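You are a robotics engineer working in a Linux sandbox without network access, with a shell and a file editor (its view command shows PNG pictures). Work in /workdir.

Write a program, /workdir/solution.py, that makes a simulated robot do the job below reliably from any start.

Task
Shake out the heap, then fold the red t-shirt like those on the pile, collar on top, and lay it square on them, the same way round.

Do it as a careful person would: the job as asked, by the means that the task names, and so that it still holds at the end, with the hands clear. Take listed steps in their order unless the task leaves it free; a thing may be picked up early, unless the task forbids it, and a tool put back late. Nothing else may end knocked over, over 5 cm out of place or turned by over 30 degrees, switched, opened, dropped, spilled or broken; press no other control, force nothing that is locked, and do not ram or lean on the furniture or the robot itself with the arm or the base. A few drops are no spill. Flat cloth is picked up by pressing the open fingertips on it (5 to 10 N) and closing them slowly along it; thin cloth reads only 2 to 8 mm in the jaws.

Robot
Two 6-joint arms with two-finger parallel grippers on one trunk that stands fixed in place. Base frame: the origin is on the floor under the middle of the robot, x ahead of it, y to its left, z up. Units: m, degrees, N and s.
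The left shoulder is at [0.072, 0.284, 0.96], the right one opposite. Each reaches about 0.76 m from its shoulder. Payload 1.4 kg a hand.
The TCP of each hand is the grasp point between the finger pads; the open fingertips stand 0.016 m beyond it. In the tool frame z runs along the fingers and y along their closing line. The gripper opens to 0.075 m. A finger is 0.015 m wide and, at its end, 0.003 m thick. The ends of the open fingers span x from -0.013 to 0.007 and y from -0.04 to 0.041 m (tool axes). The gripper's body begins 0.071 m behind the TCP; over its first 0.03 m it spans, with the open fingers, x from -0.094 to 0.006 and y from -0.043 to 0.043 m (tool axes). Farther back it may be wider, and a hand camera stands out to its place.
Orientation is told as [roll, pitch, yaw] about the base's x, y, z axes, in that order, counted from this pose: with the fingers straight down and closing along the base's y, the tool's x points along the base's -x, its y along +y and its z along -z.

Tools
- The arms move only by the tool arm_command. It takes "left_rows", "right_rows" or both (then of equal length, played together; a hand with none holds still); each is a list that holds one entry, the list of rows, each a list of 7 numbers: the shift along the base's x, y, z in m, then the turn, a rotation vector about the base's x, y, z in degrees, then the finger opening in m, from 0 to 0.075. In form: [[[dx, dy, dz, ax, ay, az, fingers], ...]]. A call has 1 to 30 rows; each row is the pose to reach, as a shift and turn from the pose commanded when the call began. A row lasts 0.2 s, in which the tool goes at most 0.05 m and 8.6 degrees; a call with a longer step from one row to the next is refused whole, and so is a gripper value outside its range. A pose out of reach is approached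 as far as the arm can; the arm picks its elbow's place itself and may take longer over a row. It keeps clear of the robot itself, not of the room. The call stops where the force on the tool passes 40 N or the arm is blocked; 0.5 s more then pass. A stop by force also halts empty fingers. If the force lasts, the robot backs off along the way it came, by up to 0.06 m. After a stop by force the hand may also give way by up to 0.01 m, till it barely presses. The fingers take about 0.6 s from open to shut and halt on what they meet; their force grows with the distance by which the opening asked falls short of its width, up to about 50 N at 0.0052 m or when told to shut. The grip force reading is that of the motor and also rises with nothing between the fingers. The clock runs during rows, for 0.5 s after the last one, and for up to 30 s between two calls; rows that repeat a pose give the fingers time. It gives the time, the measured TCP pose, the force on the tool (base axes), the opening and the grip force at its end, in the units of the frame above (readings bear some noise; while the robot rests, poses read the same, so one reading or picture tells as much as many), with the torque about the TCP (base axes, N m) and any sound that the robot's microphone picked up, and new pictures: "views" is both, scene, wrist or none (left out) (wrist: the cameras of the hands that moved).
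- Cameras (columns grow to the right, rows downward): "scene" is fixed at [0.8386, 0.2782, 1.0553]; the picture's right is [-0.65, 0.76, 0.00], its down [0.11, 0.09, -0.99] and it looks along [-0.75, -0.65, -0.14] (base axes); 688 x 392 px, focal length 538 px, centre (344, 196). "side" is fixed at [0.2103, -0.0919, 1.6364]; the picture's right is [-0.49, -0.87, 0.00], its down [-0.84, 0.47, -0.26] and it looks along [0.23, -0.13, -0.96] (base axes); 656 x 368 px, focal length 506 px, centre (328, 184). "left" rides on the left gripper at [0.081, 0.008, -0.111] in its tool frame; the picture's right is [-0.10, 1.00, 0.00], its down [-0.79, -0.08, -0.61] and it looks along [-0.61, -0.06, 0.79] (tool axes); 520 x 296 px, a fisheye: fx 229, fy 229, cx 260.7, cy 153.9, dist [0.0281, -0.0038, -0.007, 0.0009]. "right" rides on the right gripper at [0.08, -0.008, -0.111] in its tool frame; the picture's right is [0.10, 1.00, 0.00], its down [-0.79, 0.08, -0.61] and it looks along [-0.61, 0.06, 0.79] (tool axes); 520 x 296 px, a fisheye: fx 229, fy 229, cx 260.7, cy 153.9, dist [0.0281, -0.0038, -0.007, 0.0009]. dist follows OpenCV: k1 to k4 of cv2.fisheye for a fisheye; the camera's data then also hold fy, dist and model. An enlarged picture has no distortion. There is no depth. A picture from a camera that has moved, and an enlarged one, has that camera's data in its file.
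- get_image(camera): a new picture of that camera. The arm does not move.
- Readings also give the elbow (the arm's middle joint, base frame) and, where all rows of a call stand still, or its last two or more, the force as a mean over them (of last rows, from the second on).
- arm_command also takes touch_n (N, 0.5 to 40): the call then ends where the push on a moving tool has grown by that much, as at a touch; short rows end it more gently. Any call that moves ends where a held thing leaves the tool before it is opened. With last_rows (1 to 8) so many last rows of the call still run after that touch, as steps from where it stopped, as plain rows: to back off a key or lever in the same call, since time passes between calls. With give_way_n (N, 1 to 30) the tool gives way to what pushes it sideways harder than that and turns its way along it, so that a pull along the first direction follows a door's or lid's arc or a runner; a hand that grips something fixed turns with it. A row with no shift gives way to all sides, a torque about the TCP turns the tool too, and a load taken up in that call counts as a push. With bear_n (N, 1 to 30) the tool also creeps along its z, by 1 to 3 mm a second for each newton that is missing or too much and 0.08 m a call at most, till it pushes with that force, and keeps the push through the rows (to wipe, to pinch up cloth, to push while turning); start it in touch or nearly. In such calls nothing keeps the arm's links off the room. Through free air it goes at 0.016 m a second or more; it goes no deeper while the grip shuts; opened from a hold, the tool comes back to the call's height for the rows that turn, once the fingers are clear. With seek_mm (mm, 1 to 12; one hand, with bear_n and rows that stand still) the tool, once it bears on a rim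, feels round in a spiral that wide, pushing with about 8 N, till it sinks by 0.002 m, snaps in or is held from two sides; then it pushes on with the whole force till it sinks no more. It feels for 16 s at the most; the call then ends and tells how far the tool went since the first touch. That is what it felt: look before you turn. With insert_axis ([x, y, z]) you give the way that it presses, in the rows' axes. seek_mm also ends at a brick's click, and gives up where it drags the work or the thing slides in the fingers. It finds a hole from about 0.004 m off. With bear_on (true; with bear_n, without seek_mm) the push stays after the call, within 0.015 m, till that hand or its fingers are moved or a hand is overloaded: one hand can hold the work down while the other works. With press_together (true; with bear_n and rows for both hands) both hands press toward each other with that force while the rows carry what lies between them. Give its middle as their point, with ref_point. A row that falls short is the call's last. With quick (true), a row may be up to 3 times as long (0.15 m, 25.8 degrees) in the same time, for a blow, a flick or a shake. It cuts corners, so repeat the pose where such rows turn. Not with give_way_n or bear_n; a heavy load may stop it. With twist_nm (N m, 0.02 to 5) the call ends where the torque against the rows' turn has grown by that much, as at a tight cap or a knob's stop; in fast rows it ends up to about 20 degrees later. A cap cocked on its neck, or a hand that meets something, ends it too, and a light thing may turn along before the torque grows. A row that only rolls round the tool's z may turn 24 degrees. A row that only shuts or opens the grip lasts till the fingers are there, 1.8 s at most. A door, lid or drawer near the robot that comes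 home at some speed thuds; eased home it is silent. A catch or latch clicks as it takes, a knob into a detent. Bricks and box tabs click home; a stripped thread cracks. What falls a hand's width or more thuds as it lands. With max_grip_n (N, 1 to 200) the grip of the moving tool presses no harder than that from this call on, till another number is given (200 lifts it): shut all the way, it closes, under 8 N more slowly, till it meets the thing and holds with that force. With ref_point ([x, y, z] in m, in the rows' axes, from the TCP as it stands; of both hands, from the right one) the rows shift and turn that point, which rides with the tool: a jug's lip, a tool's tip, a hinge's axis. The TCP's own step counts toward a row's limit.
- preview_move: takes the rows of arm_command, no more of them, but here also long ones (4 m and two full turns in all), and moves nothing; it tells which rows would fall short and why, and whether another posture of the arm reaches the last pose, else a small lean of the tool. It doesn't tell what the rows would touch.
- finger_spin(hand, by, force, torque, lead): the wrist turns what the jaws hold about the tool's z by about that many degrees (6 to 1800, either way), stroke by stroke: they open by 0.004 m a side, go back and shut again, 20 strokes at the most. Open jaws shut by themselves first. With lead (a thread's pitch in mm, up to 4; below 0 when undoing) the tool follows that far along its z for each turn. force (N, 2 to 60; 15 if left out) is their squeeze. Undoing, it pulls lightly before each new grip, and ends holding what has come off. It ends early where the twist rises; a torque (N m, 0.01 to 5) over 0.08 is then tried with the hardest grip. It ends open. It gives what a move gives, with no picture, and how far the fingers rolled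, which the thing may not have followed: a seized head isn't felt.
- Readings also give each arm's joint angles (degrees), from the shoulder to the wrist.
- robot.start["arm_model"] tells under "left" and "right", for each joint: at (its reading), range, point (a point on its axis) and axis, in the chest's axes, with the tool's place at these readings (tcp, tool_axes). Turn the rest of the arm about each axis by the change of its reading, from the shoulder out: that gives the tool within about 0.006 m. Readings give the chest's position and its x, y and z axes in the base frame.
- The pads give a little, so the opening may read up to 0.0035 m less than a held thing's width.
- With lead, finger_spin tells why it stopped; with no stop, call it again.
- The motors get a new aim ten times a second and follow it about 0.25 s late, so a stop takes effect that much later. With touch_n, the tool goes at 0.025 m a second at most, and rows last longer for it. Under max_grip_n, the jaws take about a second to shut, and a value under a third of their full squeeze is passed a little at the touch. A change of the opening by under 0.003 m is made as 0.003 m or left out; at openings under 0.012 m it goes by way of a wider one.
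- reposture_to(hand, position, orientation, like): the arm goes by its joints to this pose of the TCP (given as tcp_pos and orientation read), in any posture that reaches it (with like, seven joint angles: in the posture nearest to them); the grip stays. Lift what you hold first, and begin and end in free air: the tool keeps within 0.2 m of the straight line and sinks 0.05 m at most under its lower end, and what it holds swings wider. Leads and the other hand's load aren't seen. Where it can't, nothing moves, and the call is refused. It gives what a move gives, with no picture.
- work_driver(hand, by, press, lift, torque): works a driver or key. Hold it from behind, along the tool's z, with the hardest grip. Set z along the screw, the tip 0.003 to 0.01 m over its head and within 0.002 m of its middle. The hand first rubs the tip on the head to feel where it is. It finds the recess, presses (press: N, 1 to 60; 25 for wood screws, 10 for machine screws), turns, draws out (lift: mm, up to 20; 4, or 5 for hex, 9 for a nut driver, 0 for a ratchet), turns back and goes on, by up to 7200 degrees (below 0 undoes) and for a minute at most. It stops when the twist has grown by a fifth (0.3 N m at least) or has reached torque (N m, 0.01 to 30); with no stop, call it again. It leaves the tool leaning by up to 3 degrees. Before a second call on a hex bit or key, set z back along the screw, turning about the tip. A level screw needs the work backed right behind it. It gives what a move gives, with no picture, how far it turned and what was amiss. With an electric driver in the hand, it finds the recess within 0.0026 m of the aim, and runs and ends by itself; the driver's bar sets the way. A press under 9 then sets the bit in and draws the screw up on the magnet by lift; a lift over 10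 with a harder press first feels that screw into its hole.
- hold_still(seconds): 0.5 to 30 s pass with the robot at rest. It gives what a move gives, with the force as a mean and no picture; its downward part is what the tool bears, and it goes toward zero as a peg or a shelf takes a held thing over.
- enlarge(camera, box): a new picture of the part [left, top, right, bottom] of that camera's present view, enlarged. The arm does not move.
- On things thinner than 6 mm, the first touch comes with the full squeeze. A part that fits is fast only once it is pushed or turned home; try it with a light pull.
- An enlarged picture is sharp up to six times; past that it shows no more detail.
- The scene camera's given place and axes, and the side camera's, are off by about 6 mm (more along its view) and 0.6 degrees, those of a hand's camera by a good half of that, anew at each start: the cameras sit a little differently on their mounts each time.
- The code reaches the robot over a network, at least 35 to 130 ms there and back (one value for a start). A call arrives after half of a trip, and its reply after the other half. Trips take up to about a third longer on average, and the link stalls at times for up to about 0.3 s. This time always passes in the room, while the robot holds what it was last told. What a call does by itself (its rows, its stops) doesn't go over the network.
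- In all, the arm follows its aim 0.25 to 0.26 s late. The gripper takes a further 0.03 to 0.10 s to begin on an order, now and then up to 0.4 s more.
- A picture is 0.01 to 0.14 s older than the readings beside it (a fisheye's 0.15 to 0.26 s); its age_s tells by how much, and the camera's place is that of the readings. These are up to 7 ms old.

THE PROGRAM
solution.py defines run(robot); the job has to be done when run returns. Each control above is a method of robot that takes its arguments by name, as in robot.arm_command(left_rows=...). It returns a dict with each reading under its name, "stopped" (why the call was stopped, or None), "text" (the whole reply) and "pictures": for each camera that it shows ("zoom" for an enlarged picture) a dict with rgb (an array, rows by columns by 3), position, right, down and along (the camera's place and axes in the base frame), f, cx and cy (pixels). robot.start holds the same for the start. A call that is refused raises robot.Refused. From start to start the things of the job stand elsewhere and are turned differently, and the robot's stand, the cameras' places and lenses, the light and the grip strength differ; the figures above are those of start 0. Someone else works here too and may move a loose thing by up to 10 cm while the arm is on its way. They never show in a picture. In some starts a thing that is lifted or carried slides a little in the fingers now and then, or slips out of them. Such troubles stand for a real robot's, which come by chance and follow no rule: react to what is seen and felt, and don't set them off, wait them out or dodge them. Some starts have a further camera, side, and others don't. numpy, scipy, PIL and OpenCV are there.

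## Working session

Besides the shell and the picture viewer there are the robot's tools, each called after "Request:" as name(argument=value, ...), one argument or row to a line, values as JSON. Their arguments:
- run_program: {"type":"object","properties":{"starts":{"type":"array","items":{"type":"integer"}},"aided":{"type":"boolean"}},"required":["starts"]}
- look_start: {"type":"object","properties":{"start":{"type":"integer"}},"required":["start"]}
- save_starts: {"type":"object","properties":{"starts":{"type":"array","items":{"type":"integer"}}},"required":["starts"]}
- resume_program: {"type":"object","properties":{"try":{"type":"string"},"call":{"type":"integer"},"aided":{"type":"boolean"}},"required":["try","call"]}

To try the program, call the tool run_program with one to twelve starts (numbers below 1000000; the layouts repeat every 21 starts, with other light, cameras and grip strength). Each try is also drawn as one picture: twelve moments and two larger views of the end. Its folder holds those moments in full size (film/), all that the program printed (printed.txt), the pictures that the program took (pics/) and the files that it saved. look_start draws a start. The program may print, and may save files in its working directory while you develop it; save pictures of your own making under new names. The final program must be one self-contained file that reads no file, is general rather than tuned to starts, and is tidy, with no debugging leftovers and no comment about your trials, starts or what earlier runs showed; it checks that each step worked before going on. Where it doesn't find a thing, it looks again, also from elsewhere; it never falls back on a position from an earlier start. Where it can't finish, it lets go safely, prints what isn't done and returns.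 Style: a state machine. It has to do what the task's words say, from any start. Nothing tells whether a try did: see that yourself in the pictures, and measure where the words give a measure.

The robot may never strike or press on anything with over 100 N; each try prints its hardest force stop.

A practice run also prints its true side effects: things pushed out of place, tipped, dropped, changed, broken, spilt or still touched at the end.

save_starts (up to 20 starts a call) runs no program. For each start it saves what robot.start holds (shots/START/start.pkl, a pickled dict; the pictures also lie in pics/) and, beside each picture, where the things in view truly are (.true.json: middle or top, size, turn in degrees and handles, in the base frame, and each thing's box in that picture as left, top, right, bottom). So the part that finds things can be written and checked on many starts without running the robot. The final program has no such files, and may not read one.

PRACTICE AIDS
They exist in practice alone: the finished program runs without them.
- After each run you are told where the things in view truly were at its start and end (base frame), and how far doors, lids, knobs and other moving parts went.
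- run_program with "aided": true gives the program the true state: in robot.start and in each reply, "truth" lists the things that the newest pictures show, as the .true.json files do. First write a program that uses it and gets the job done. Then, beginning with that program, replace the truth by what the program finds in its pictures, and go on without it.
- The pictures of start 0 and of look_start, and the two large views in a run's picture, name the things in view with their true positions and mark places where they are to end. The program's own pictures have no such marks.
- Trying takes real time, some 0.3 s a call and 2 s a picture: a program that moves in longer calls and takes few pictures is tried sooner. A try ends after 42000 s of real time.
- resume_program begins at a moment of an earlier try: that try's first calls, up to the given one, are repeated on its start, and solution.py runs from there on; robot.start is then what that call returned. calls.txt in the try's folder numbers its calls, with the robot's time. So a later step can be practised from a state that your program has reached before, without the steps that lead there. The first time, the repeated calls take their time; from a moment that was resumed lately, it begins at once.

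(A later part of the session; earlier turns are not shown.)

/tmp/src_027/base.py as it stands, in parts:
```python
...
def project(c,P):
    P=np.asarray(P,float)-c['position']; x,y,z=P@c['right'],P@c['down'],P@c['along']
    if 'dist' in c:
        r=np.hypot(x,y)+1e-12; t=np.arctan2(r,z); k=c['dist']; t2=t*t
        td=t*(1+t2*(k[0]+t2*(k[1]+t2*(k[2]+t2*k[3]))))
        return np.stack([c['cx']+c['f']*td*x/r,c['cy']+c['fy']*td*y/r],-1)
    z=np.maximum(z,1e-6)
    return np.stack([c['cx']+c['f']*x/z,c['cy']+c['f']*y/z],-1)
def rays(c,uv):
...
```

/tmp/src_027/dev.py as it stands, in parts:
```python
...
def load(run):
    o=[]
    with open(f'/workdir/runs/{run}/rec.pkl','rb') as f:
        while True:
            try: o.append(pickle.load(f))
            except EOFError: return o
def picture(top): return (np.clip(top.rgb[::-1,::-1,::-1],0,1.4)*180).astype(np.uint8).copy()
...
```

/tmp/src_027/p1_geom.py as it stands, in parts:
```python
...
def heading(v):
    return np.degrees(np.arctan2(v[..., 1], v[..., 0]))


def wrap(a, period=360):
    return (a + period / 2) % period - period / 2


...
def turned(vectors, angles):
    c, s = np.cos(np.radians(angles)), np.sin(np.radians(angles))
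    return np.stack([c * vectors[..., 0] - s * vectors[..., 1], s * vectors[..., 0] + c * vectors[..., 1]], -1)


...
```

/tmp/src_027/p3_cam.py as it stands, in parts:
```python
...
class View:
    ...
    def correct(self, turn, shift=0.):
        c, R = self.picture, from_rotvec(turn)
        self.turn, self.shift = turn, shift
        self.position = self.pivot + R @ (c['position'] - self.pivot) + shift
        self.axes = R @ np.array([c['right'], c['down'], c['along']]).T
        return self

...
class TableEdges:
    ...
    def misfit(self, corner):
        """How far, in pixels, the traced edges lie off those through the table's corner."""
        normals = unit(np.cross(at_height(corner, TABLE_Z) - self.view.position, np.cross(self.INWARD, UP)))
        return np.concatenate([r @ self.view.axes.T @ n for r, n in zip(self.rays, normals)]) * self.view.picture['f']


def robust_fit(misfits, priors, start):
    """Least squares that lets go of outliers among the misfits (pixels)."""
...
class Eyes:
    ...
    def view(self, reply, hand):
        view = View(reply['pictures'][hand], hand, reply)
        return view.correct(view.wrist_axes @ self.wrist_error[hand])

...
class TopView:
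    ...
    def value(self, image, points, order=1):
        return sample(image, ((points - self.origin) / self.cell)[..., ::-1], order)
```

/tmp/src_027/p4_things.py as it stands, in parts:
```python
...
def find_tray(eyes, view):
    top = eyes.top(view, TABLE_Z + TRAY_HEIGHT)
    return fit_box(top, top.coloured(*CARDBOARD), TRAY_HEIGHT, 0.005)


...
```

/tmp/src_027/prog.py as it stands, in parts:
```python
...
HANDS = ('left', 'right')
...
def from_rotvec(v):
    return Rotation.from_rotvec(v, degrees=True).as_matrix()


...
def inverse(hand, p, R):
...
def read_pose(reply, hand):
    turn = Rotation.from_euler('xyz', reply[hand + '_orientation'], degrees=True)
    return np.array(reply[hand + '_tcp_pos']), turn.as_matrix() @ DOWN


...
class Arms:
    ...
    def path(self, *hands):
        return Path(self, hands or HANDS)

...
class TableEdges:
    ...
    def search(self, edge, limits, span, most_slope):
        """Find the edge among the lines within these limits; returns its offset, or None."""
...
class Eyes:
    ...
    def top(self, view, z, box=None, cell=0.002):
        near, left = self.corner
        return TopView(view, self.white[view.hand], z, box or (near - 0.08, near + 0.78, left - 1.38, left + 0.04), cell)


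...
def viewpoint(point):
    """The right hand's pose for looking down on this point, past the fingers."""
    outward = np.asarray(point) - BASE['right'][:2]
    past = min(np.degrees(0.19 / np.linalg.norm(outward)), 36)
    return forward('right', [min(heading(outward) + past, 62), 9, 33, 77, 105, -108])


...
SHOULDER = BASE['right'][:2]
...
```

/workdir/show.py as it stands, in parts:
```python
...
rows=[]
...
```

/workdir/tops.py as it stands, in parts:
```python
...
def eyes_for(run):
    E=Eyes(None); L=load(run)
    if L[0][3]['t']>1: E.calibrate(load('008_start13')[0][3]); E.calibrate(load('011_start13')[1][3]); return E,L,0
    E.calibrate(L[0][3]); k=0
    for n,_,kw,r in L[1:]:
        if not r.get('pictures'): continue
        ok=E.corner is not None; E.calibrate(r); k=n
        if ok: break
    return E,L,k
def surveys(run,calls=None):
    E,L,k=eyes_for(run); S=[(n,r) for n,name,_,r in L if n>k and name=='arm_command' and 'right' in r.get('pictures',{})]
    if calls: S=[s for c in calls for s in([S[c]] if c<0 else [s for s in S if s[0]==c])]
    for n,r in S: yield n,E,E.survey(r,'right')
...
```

View /workdir/view/a.jpg

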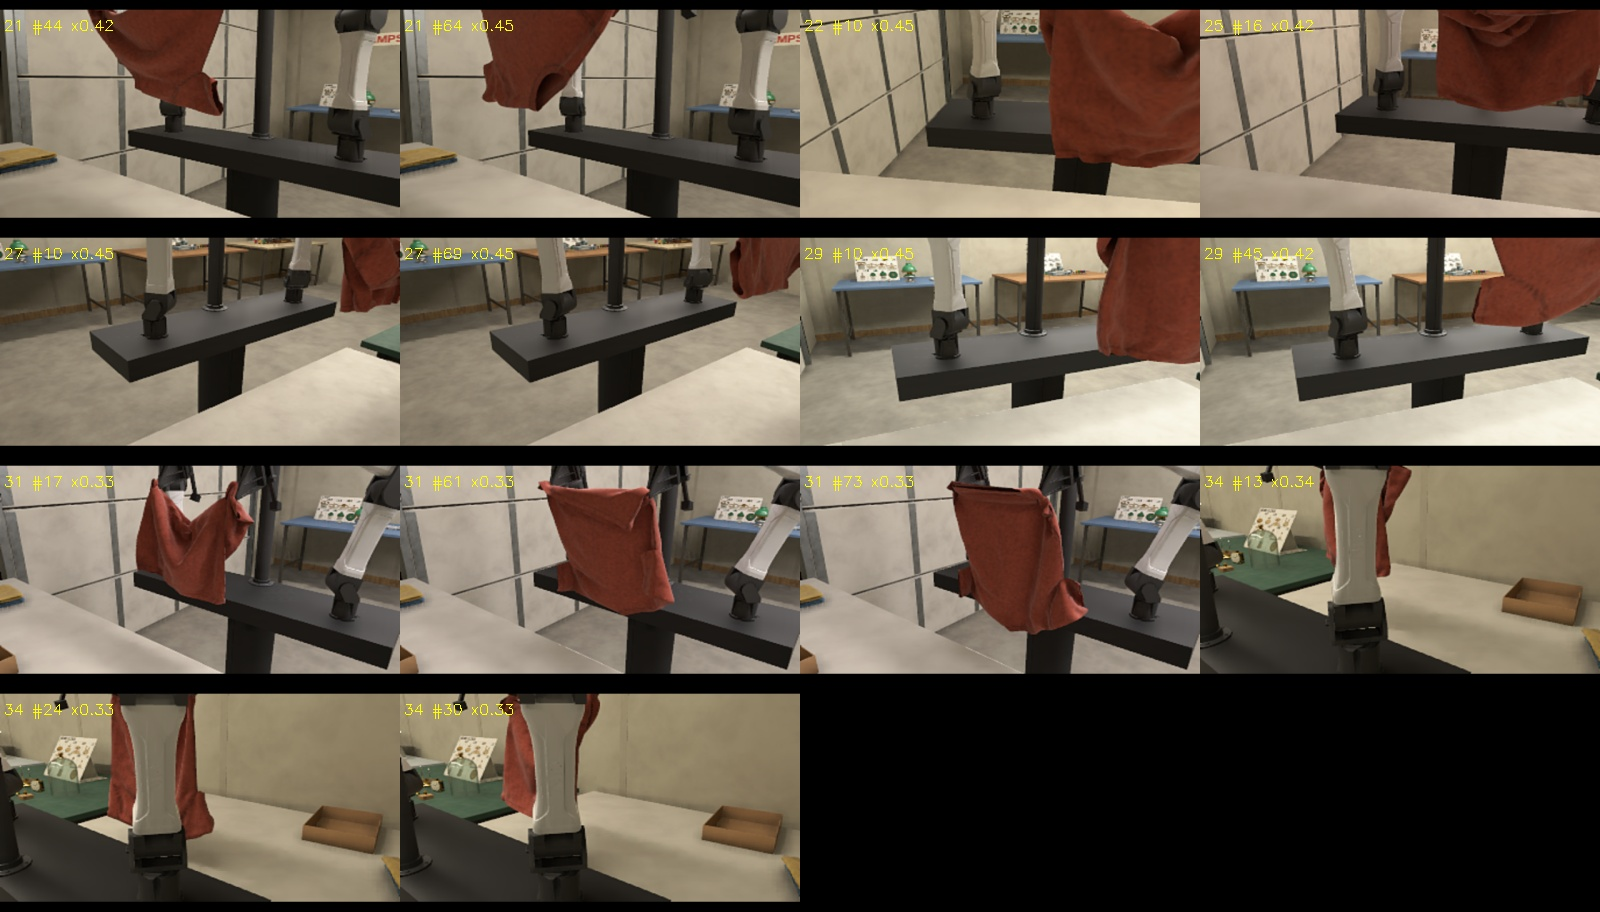

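```bash
cd /workdir && for n in 21 22 23 25 27 29 31 32 34; do grep -B3 -m1 "> fling" runs/027_start$n/log.txt | cut -c1-175 | sed 's/g[0-9]* //g' | head -2;  grep -m1 "> fling" runs/027_start$n/log.txt; done
```

```text
#10 t47.0 94s | l [0.449 0.125 1.249] F[ 1 -3  1] w1.6 | r [ 0.446 -0.124  1.259] F[-2 -4 -5] w2.2 
#11 t48.2 32s | l [0.449 0.129 1.251] F[0 1 0] w1.6 | r [ 0.447 -0.127  1.258] F[-1  0 -1] w2.2 stopped in row 2 (left hand): the force on the tool changed by as much 
  > fling . 0.122 0.280
#10 t43.1 108s | l [0.452 0.122 1.251] F[-3  1 -6] w3.8 | r [ 0.449 -0.126  1.258] F[-3 -3 -6] w2.2 
#11 t44.3 32s | l [0.452 0.124 1.25 ] F[-1  1 -2] w3.8 | r [ 0.45  -0.128  1.258] F[-2  0 -2] w2.2 stopped in row 1 (left hand): the force on the tool changed by as muc
  > fling . 0.120 0.280
#10 t47.8 131s | l [0.45  0.122 1.251] F[ 1 -2  0] w4.0 | r [ 0.449 -0.126  1.262] F[ 0  1 -1] w2.0 
#11 t48.7 33s | l [0.449 0.123 1.249] F[0 1 0] w4.0 | r [ 0.449 -0.127  1.261] F[1 1 2] w2.0 stopped in row 1 (left hand): the force on the tool changed by as much as 
  > fling . 0.119 0.280
#14 t67.9 102s | l [0.453 0.122 1.25 ] F[ 2 -1  2] w2.6 | r [ 0.45  -0.128  1.259] F[1 2 3] w2.6 
#15 t68.9 22s | l [0.451 0.123 1.251] F[0 0 2] w2.6 | r [ 0.45  -0.128  1.257] F[0 0 2] w2.6 stopped in row 1 (left hand): the force on the tool changed by as much as 
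  > fling . 0.120 0.313
#10 t43.8 106s | l [0.451 0.124 1.251] F[-2  2 -5] w3.3 | r [ 0.45  -0.125  1.259] F[-2 -2 -4] w1.9 
#11 t45.0 24s | l [0.45  0.126 1.25 ] F[-1  2 -2] w3.3 | r [ 0.451 -0.127  1.257] F[-2 -2 -4] w1.9 stopped in row 1 (left hand): the force on the tool changed by as muc
  > fling . 0.120 0.280
#10 t43.5 104s | l [0.45  0.123 1.252] F[ 2 -2  1] w3.3 | r [ 0.448 -0.125  1.258] F[-3 -4 -6] w3.7 
#11 t44.7 26s | l [0.45  0.126 1.253] F[0 0 0] w3.3 | r [ 0.449 -0.127  1.258] F[0 0 0] w3.7 stopped in row 2 (left hand): the force on the tool changed by as much as w
  > fling . 0.120 0.280
#14 t57.4 96s | l [0.45  0.122 1.25 ] F[-1  0 -3] w1.1 | r [ 0.447 -0.123  1.258] F[1 1 3] w4.6 
#15 t58.4 27s | l [0.449 0.123 1.25 ] F[1 0 1] w1.1 | r [ 0.448 -0.125  1.254] F[0 0 1] w4.6 stopped in row 1 (right hand): the force on the tool changed by as much as
  > fling . 0.118 0.310
#10 t47.9 114s | l [0.451 0.122 1.25 ] F[ 1 -1  0] w2.6 | r [ 0.45  -0.127  1.261] F[-3 -2 -5] w2.2 
#11 t49.0 33s | l [0.45  0.122 1.25 ] F[1 0 3] w2.6 | r [ 0.45  -0.128  1.261] F[0 0 1] w2.2 stopped in row 1 (left hand): the force on the tool changed by as much as 
  > fling . 0.119 0.280
#10 t42.2 115s | l [0.452 0.123 1.25 ] F[-2  0 -5] w3.7 | r [ 0.451 -0.125  1.257] F[2 2 2] w3.1 
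#11 t43.3 30s | l [0.452 0.127 1.251] F[-1  1  0] w3.7 | r [ 0.451 -0.127  1.255] F[ 1  0 -1] w3.1 stopped in row 2 (right hand): the force on the tool changed by as mu
  > fling . 0.121 0.280
```

```bash
cd /workdir; cat > /tmp/c1.py <<'E'
import sys; sys.path.insert(0,'/workdir')
from tops import *
for s in (21,22,23,25,27,28,29,31,32,34,35,39):
    R=f'027_start{s}'; E,L,k=eyes_for(R); o=f"{s} k{k} corner {E.corner} wl {E.wrist_error['left'].round(1)} wr {E.wrist_error['right'].round(1)} n{[[len(r) for r in e.rays] for e in E.seen]}\n    "
    seen=[]
    for n,E,v in surveys(R):
        t=next((t for t in L[n][3].get('truth',[]) if t['name'].startswith('card')),None); b=find_tray(E,v)
        if t and b and not any(np.allclose(t['centre'],c,atol=.01) for c in seen):
            seen.append(t['centre']); o+=f" #{n} true {t['centre'][:2]} {wrap(t['yaw']-45,180)+45:.0f} err {((b.origin-t['centre'][:2])*1000).round()} sz {b.half.max()/.13:.2f};"
    print(o)
E
python3 /tmp/c1.py
```

```text
21 k1 corner [0.297 0.345] wl [4.2 0.7 1.7] wr [ 1.1  1.1 -2.4] n[[100, 83], [94, 60], [100, 24], [36, 74]]
    
22 k1 corner [0.249 0.348] wl [ 0.6 -0.9  1.6] wr [ 1.9 -0.   4.1] n[[96, 95], [92, 86], [100, 37], [42, 76]]
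    
23 k1 corner [0.248 0.296] wl [ 1.9 -0.2  0.4] wr [ 3.6  0.3 -4.4] n[[100, 100], [92, 94], [100, 26], [34, 73]]
    
25 k1 corner [0.343 0.349] wl [ 0.  -1.7  0. ] wr [2.2 1.1 2. ] n[[100, 62], [95, 79], [100, 33], [46, 76]]
    
27 k1 corner [0.296 0.299] wl [-3.  -0.2  0.6] wr [ 0.6  1.  -3.1] n[[100, 87], [91, 75], [96, 30], [39, 72]]
    
28 k1 corner [0.201 0.29 ] wl [ 2.4 -1.2 -0.9] wr [ 2.4 -0.9 -0.5] n[[80, 86], [57, 90], [100, 50], [26, 44]]
    
29 k1 corner [0.198 0.345] wl [ 1.8 -0.7 -1.7] wr [-2.4 -0.8 -2.2] n[[73, 99], [88, 80], [100, 47], [24, 62]]
    
31 k1 corner [0.34  0.351] wl [-0.8  0.8  1.4] wr [-0.7  0.3  0.8] n[[100, 7], [90, 89], [83, 24], [42, 95]]
    
32 k1 corner [0.302 0.347] wl [-2.  -1.4  1.4] wr [ 1.1  1.2 -3.3] n[[89, 82], [92, 50], [100, 19], [35, 74]]
    
34 k1 corner [0.248 0.405] wl [-0.5  0.3 -1.9] wr [ 0.7 -1.6  3.9] n[[99, 97], [95, 85], [94, 28], [42, 72]]
    
35 k1 corner [0.193 0.293] wl [ 4.  -1.5  0.4] wr [ 0.5 -1.2 -1.6] n[[40, 84], [80, 83], [100, 54], [25, 33]]
    
39 k1 corner [0.391 0.403] wl [-1.5 -1.7  4.5] wr [-2.9  1.3 -3.4] n[[85, 76], [85, 77], [96, 22], [46, 89]]
    
```

```bash
cd /workdir && cat > /tmp/c2.py <<'E'
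import sys; sys.path.insert(0,'/workdir')
from tops import *
TR={21:(.591,.096),22:(.528,.086),23:(.493,.007),25:(.662,.085),27:(.51,.041),28:(.421,.017),29:(.456,.084),31:(.657,.076),32:(.533,.119),34:(.487,.104),35:(.484,-.007),39:(0,0)}
for s in TR:
    R=f'027_start{s}'; E,L,k=eyes_for(R); r=L[0][3]; c=r['pictures']['right']
    true=np.round(E.corner/.05)*.05
    f0=[(e.view.picture['f'],e.view.picture['fy']) for e in E.seen]
    def misfits(x):
        for e,own,f in zip(E.seen,x[10:].reshape(-1,6),f0):
            i=HANDS.index(e.view.hand); w=x[2:8].reshape(2,3)[i]
            if not hasattr(e,'pix'): e.pix=[e.view.project(e.view.position+ry_@e.view.axes.T) for ry_ in e.rays]
            e.view.picture=dict(e.view.picture,f=f[0]*(1+x[8+i]/100),fy=f[1]*(1+x[8+i]/100))
            e.view.correct(e.view.wrist_axes@w+own[:3],own[3:]/1000); e.rays=[e.view.rays(p)@e.view.axes for p in e.pix]
        return np.concatenate([e.misfit(E.corner+x[:2]/1000) for e in E.seen])
    o=f"{s} chest {r['chest position']} f {c['f']:.0f}"
    for fs in(1e-3,3):
        spread=np.r_[100,100,[2.5,1.5,3.5]*2,fs,fs,[.7,.7,.7,3,3,3]*len(E.seen)]
        x=robust_fit(misfits,lambda x:x/spread,np.r_[0,0,E.wrist_error['left'],E.wrist_error['right'],0,0,np.zeros(6*len(E.seen))])
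        m=misfits(x); b=find_tray(E,E.seen[3].view)
        o+=f" | med {np.median(abs(m)):.2f} cerr {((E.corner+x[:2]/1000-true)*1000).round()} fs {x[8:10].round(1)} tray {((b.origin-TR[s])*1000).round()} {b.half.max()/.13:.3f}"
    print(o)
E
python3 /tmp/c2.py
```

```text
21 chest [-0.0001, -0.0001, 0.9601] f 229 | med 0.15 cerr [-2. -5.] fs [0. 0.] tray [-2. -5.] 0.978 | med 0.15 cerr [-0. -5.] fs [0.6 2. ] tray [-5. -1.] 0.958
22 chest [0.0001, 0.0001, 0.9601] f 229 | med 0.13 cerr [-1. -2.] fs [ 0. -0.] tray [ 2. -3.] 0.987 | med 0.14 cerr [-1. -2.] fs [ 0.5 -0.2] tray [ 3. -4.] 0.990
23 chest [-0.0001, 0.0001, 0.96] f 229 | med 0.12 cerr [-2. -4.] fs [-0.  0.] tray [  4. -10.] 1.002 | med 0.13 cerr [-2. -4.] fs [-0.2  0. ] tray [  4. -10.] 1.002
25 chest [0.0, -0.0001, 0.96] f 229 | med 0.11 cerr [-7. -1.] fs [0. 0.] tray [-4. -1.] 0.991 | med 0.11 cerr [-7. -1.] fs [0.2 0.1] tray [-4. -1.] 0.990
27 chest [0.0001, -0.0, 0.96] f 229 | med 0.12 cerr [-4. -1.] fs [0. 0.] tray [-3. -4.] 0.979 | med 0.12 cerr [-2. -1.] fs [0.8 1.1] tray [-3. -1.] 0.969
28 chest [0.0, -0.0001, 0.96] f 229 | med 0.12 cerr [  1. -10.] fs [ 0. -0.] tray [ 2. -8.] 0.982 | med 0.11 cerr [ -0. -10.] fs [-0.1 -0.9] tray [  3. -10.] 0.991
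29 chest [-0.0001, 0.0001, 0.9599] f 229 | med 0.11 cerr [-2. -4.] fs [-0. -0.] tray [-6. -4.] 0.974 | med 0.11 cerr [-3. -4.] fs [-0.1 -0.5] tray [-5. -5.] 0.978
31 chest [0.0001, -0.0001, 0.96] f 229 | med 0.14 cerr [-10.   1.] fs [0. 0.] tray [-16.   6.] 0.960 | med 0.13 cerr [-10.   1.] fs [0.2 0.4] tray [-17.   6.] 0.956
32 chest [0.0001, 0.0001, 0.9601] f 229 | med 0.17 cerr [ 2. -3.] fs [0. 0.] tray [ 2. -4.] 0.970 | med 0.18 cerr [ 4. -4.] fs [0.9 1.8] tray [ 1. -1.] 0.954
34 chest [-0.0001, -0.0, 0.9602] f 229 | med 0.13 cerr [-2.  5.] fs [0. 0.] tray [0. 2.] 0.976 | med 0.12 cerr [-1.  4.] fs [1.  0.3] tray [1. 2.] 0.974
35 chest [0.0, 0.0, 0.9599] f 229 | med 0.12 cerr [-7. -7.] fs [ 0. -0.] tray [-3. -6.] 0.987 | med 0.11 cerr [-6. -8.] fs [ 0.7 -0.6] tray [-1. -9.] 0.994
39 chest [0.0001, -0.0, 0.9601] f 229 | med 0.11 cerr [-9.  3.] fs [0. 0.] tray [652. 124.] 0.957 | med 0.11 cerr [-8.  3.] fs [1.1 1. ] tray [651. 127.] 0.950
```

```bash
cd /workdir && grep -h "out of reach" runs/027_start*/log.txt | grep "^inspect" | cut -c1-420 | head -4; python3 - <<'E'
import sys; sys.path.insert(0,'/workdir/src')
from dev import *
from prog import *
for R in('027_start34','027_start22','027_start29'):
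  L=load(R)
  for n,name,kw,r in L:
    if 'out of reach' in r.get('text',''):
        row=int(re.search(r'row (\d+)',r['text']).group(1))
        for h in HANDS:
            p,M=read_pose(L[n-1][3],h); rows=np.array(kw[h+'_rows'][0])
            print(R,n,h,row,len(rows),[(lambda q:None if q is None else q.round())(inverse(h,p+w[:3],from_rotvec(w[3:6])@M)) for w in rows[row-2:row+1]],p+rows[row-1][:3],r[h+'_joint angles'])
        break
E
grep -v truth runs/027_start35/log.txt | sed -n 4,12p | cut -c1-200;  grep -v truth runs/027_start28/log.txt | sed -n 6,9p | cut -c1-200; python3 show.py 3 520 027_start35:1:right 027_start28:1:right 027_start29:1:right
```

```text
inspect_shirt: left hand out of reach, approached as far as the arm can: row 21 (row 21: the arm can't take that pose from this posture; short by 0.009 m and 0.0 degrees)
inspect_shirt: left hand out of reach, approached as far as the arm can: row 23 (row 23: the arm can't take that pose from this posture; short by 0.012 m and 0.0 degrees)
inspect_shirt: right hand out of reach, approached as far as the arm can: row 9 (row 9: the arm would meet the robot's body; short by 0.004 m and 0.0 degrees)
inspect_shirt: left hand out of reach, approached as far as the arm can: row 21 (row 21: the arm can't take that pose from this posture; short by 0.033 m and 0.0 degrees)
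027_start34 17 left 21 29 [None, None, None] [0.553 0.15  0.875] [15.8, 68.3, 0.0, 17.7, 82.3, 92.8, 14.8]
027_start34 17 right 21 29 [array([16., 63., 25., 85., 91.,  8.]), array([14., 66., 24., 86., 91., 14.]), array([16., 70., 26., 81., 91., 16.])] [ 0.525 -0.178  0.883] [13.7, 63.0, 0.0, 28.1, 84.4, 91.3, 13.3]
027_start22 35 left 21 29 [None, None, None] [0.622 0.139 0.874] [16.6, 68.9, 0.0, 18.7, 65.6, 97.0, 14.5]
027_start22 35 right 21 29 [array([10., 62., 29., 75., 92.,  3.]), array([ 8., 64., 29., 75., 91.,  8.]), array([10., 69., 27., 72., 92., 10.])] [ 0.567 -0.225  0.879] [8.3, 63.2, 0.0, 29.1, 75.8, 92.0, 7.8]
027_start29 63 left 9 15 [array([ 31.,  22., 129.,  18.,  95.,  29.]), array([ 34.,  20., 134.,  17.,  94.,  32.]), array([ 34.,  20., 134.,  17.,  94.,  32.])] [0.279 0.139 0.769] [32.9, 21.3, 0.0, 134.0, 14.7, 93.6, 31.8]
027_start29 63 right 9 15 [array([ 29.,  23., 130.,  16.,  93.,  29.]), array([ 32.,  21., 135.,  15.,  92.,  32.]), array([ 32.,  21., 135.,  15.,  92.,  32.])] [ 0.28  -0.143  0.762] [31.9, 22.4, 0.0, 134.2, 13.2, 92.2, 31.8]
#2 t10.0 10s | l [0.377 0.351 1.204] F[-2  0 -3] w0.0 g45 | r [ 0.339 -0.026  1.344] F[ 0 -2 -2] w0.0 g45 
    find_tray . . -> Box([ 0.48  -0.015 89.301] [0.257 0.196])
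  > slide_tray . Box([ 0.48  -0.015 89.301] [0.257 0.196]) Frame([ 0.805 -0.39   0.   ])
#3 t18.1 17s | r [ 0.384 -0.097  0.785] F[0 0 1] w3.8 g18 
#4 t22.6 17s | r [ 0.664 -0.188  0.782] F[-22   6   9] w22.4 g22 
#5 t23.3 3s | r [ 0.664 -0.197  0.785] F[ 1 -1  1] w39.8 g0 stopped in row 1 (right hand): the force on the tool passed its limit at 40 N (the readings are from after the stop); the commanded pose is 
park_tray: stopped in row 1 (right hand): the force on the tool passed its limit at 40 N (the readings are from after the stop); the commanded pose is now the measured one
#6 t25.3 6s | l [0.377 0.351 1.209] F[-2  0 -4] w30.0 g0 | r [ 0.639 -0.209  0.873] F[-3  0 -2] w30.4 g0  stops so far: 1, the hardest at 40 N
== park_tray call 6 t 25 min 1
  > slide_tray . Box([ 0.424  0.009 71.649] [0.255 0.199]) Frame([ 0.805 -0.39   0.   ])
#3 t17.9 17s | r [ 0.306 -0.037  0.784] F[-1 -1  1] w4.1 g16 
#4 t23.6 18s | r [ 0.651 -0.174  0.781] F[1 2 0] w16.7 g8 stopped in row 23 (right hand): the arm was blocked; the commanded pose is now the measured one stops so far: 1 stopped in row 23 (right hand)
park_tray: stopped in row 23 (right hand): the arm was blocked; the commanded pose is now the measured one
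```

View /workdir/view/a.jpg

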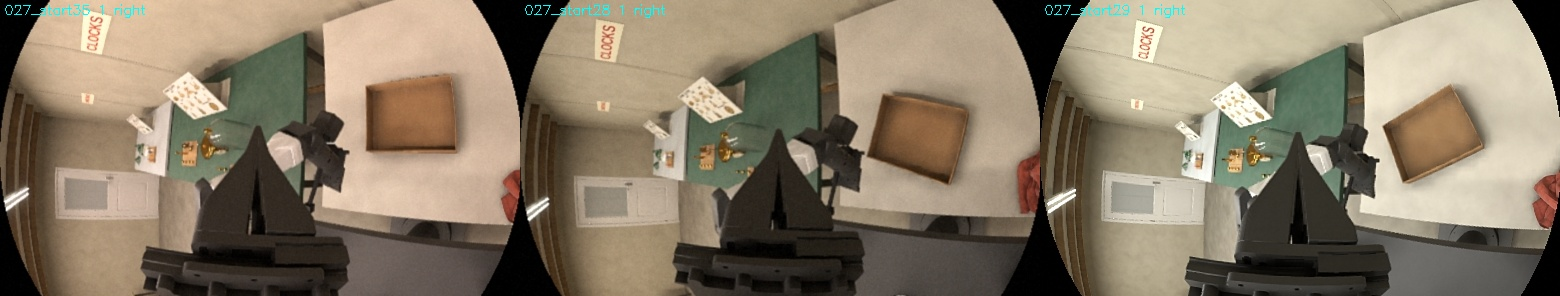

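```bash
cd /workdir && cat > /tmp/v1.py <<'E'
import sys; sys.path.insert(0,'/workdir')
from tops import *
n,E,v=next(surveys('027_start28')); p0,R0=read_pose(v.reply,'right'); q0=v.reply['right_joint angles'][0]
v.correct(np.zeros(3)); top=E.top(v,.75,(-.6,1.2,-.9,.9),.005); D=cv2.distanceTransform(top.clear.astype(np.uint8),cv2.DIST_L2,5)*.005
for pt in [(.3,-.36),(.35,-.26),(.5,-.3),(.35,0),(.48,0),(.6,0),(.43,-.24),(.4,-.65),(.55,-.8),(.68,-.7),(.78,-.38),(.5,.15)]:
    o=np.array(pt)-SHOULDER; qs=np.arange(-70,75,2); d=np.array([top.value(D,SHOULDER+turned(o,q0-q)) for q in qs])
    now=inverse('right',*viewpoint(pt))[0]
    print(pt,'r %.2f hd %.0f'%(np.linalg.norm(o),heading(o)),'best past %.0f disc %.2f'%(qs[d.argmax()]-heading(o),d.max()),'now past %.0f disc %.2f'%(now-heading(o),np.interp(now,qs,d)))
E
python3 /tmp/v1.py
```

```text
(0.3, -0.36) r 0.25 hd -14 best past 4 disc 0.16 now past 36 disc 0.06
(0.35, -0.26) r 0.29 hd 8 best past 14 disc 0.17 now past 36 disc 0.08
(0.5, -0.3) r 0.44 hd 0 best past 22 disc 0.23 now past 25 disc 0.22
(0.35, 0) r 0.42 hd 46 best past 22 disc 0.22 now past 16 disc 0.18
(0.48, 0) r 0.52 hd 36 best past 20 disc 0.27 now past 21 disc 0.27
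(0.6, 0) r 0.62 hd 29 best past 21 disc 0.33 now past 18 disc 0.30
(0.43, -0.24) r 0.37 hd 9 best past 21 disc 0.20 now past 29 disc 0.16
(0.4, -0.65) r 0.49 hd -46 best past 22 disc 0.26 now past 22 disc 0.26
(0.55, -0.8) r 0.70 hd -46 best past 20 disc 0.31 now past 16 disc 0.28
(0.68, -0.7) r 0.74 hd -33 best past 19 disc 0.30 now past 15 disc 0.27
(0.78, -0.38) r 0.72 hd -6 best past 18 disc 0.31 now past 15 disc 0.27
(0.5, 0.15) r 0.63 hd 46 best past 20 disc 0.33 now past 16 disc 0.29
```

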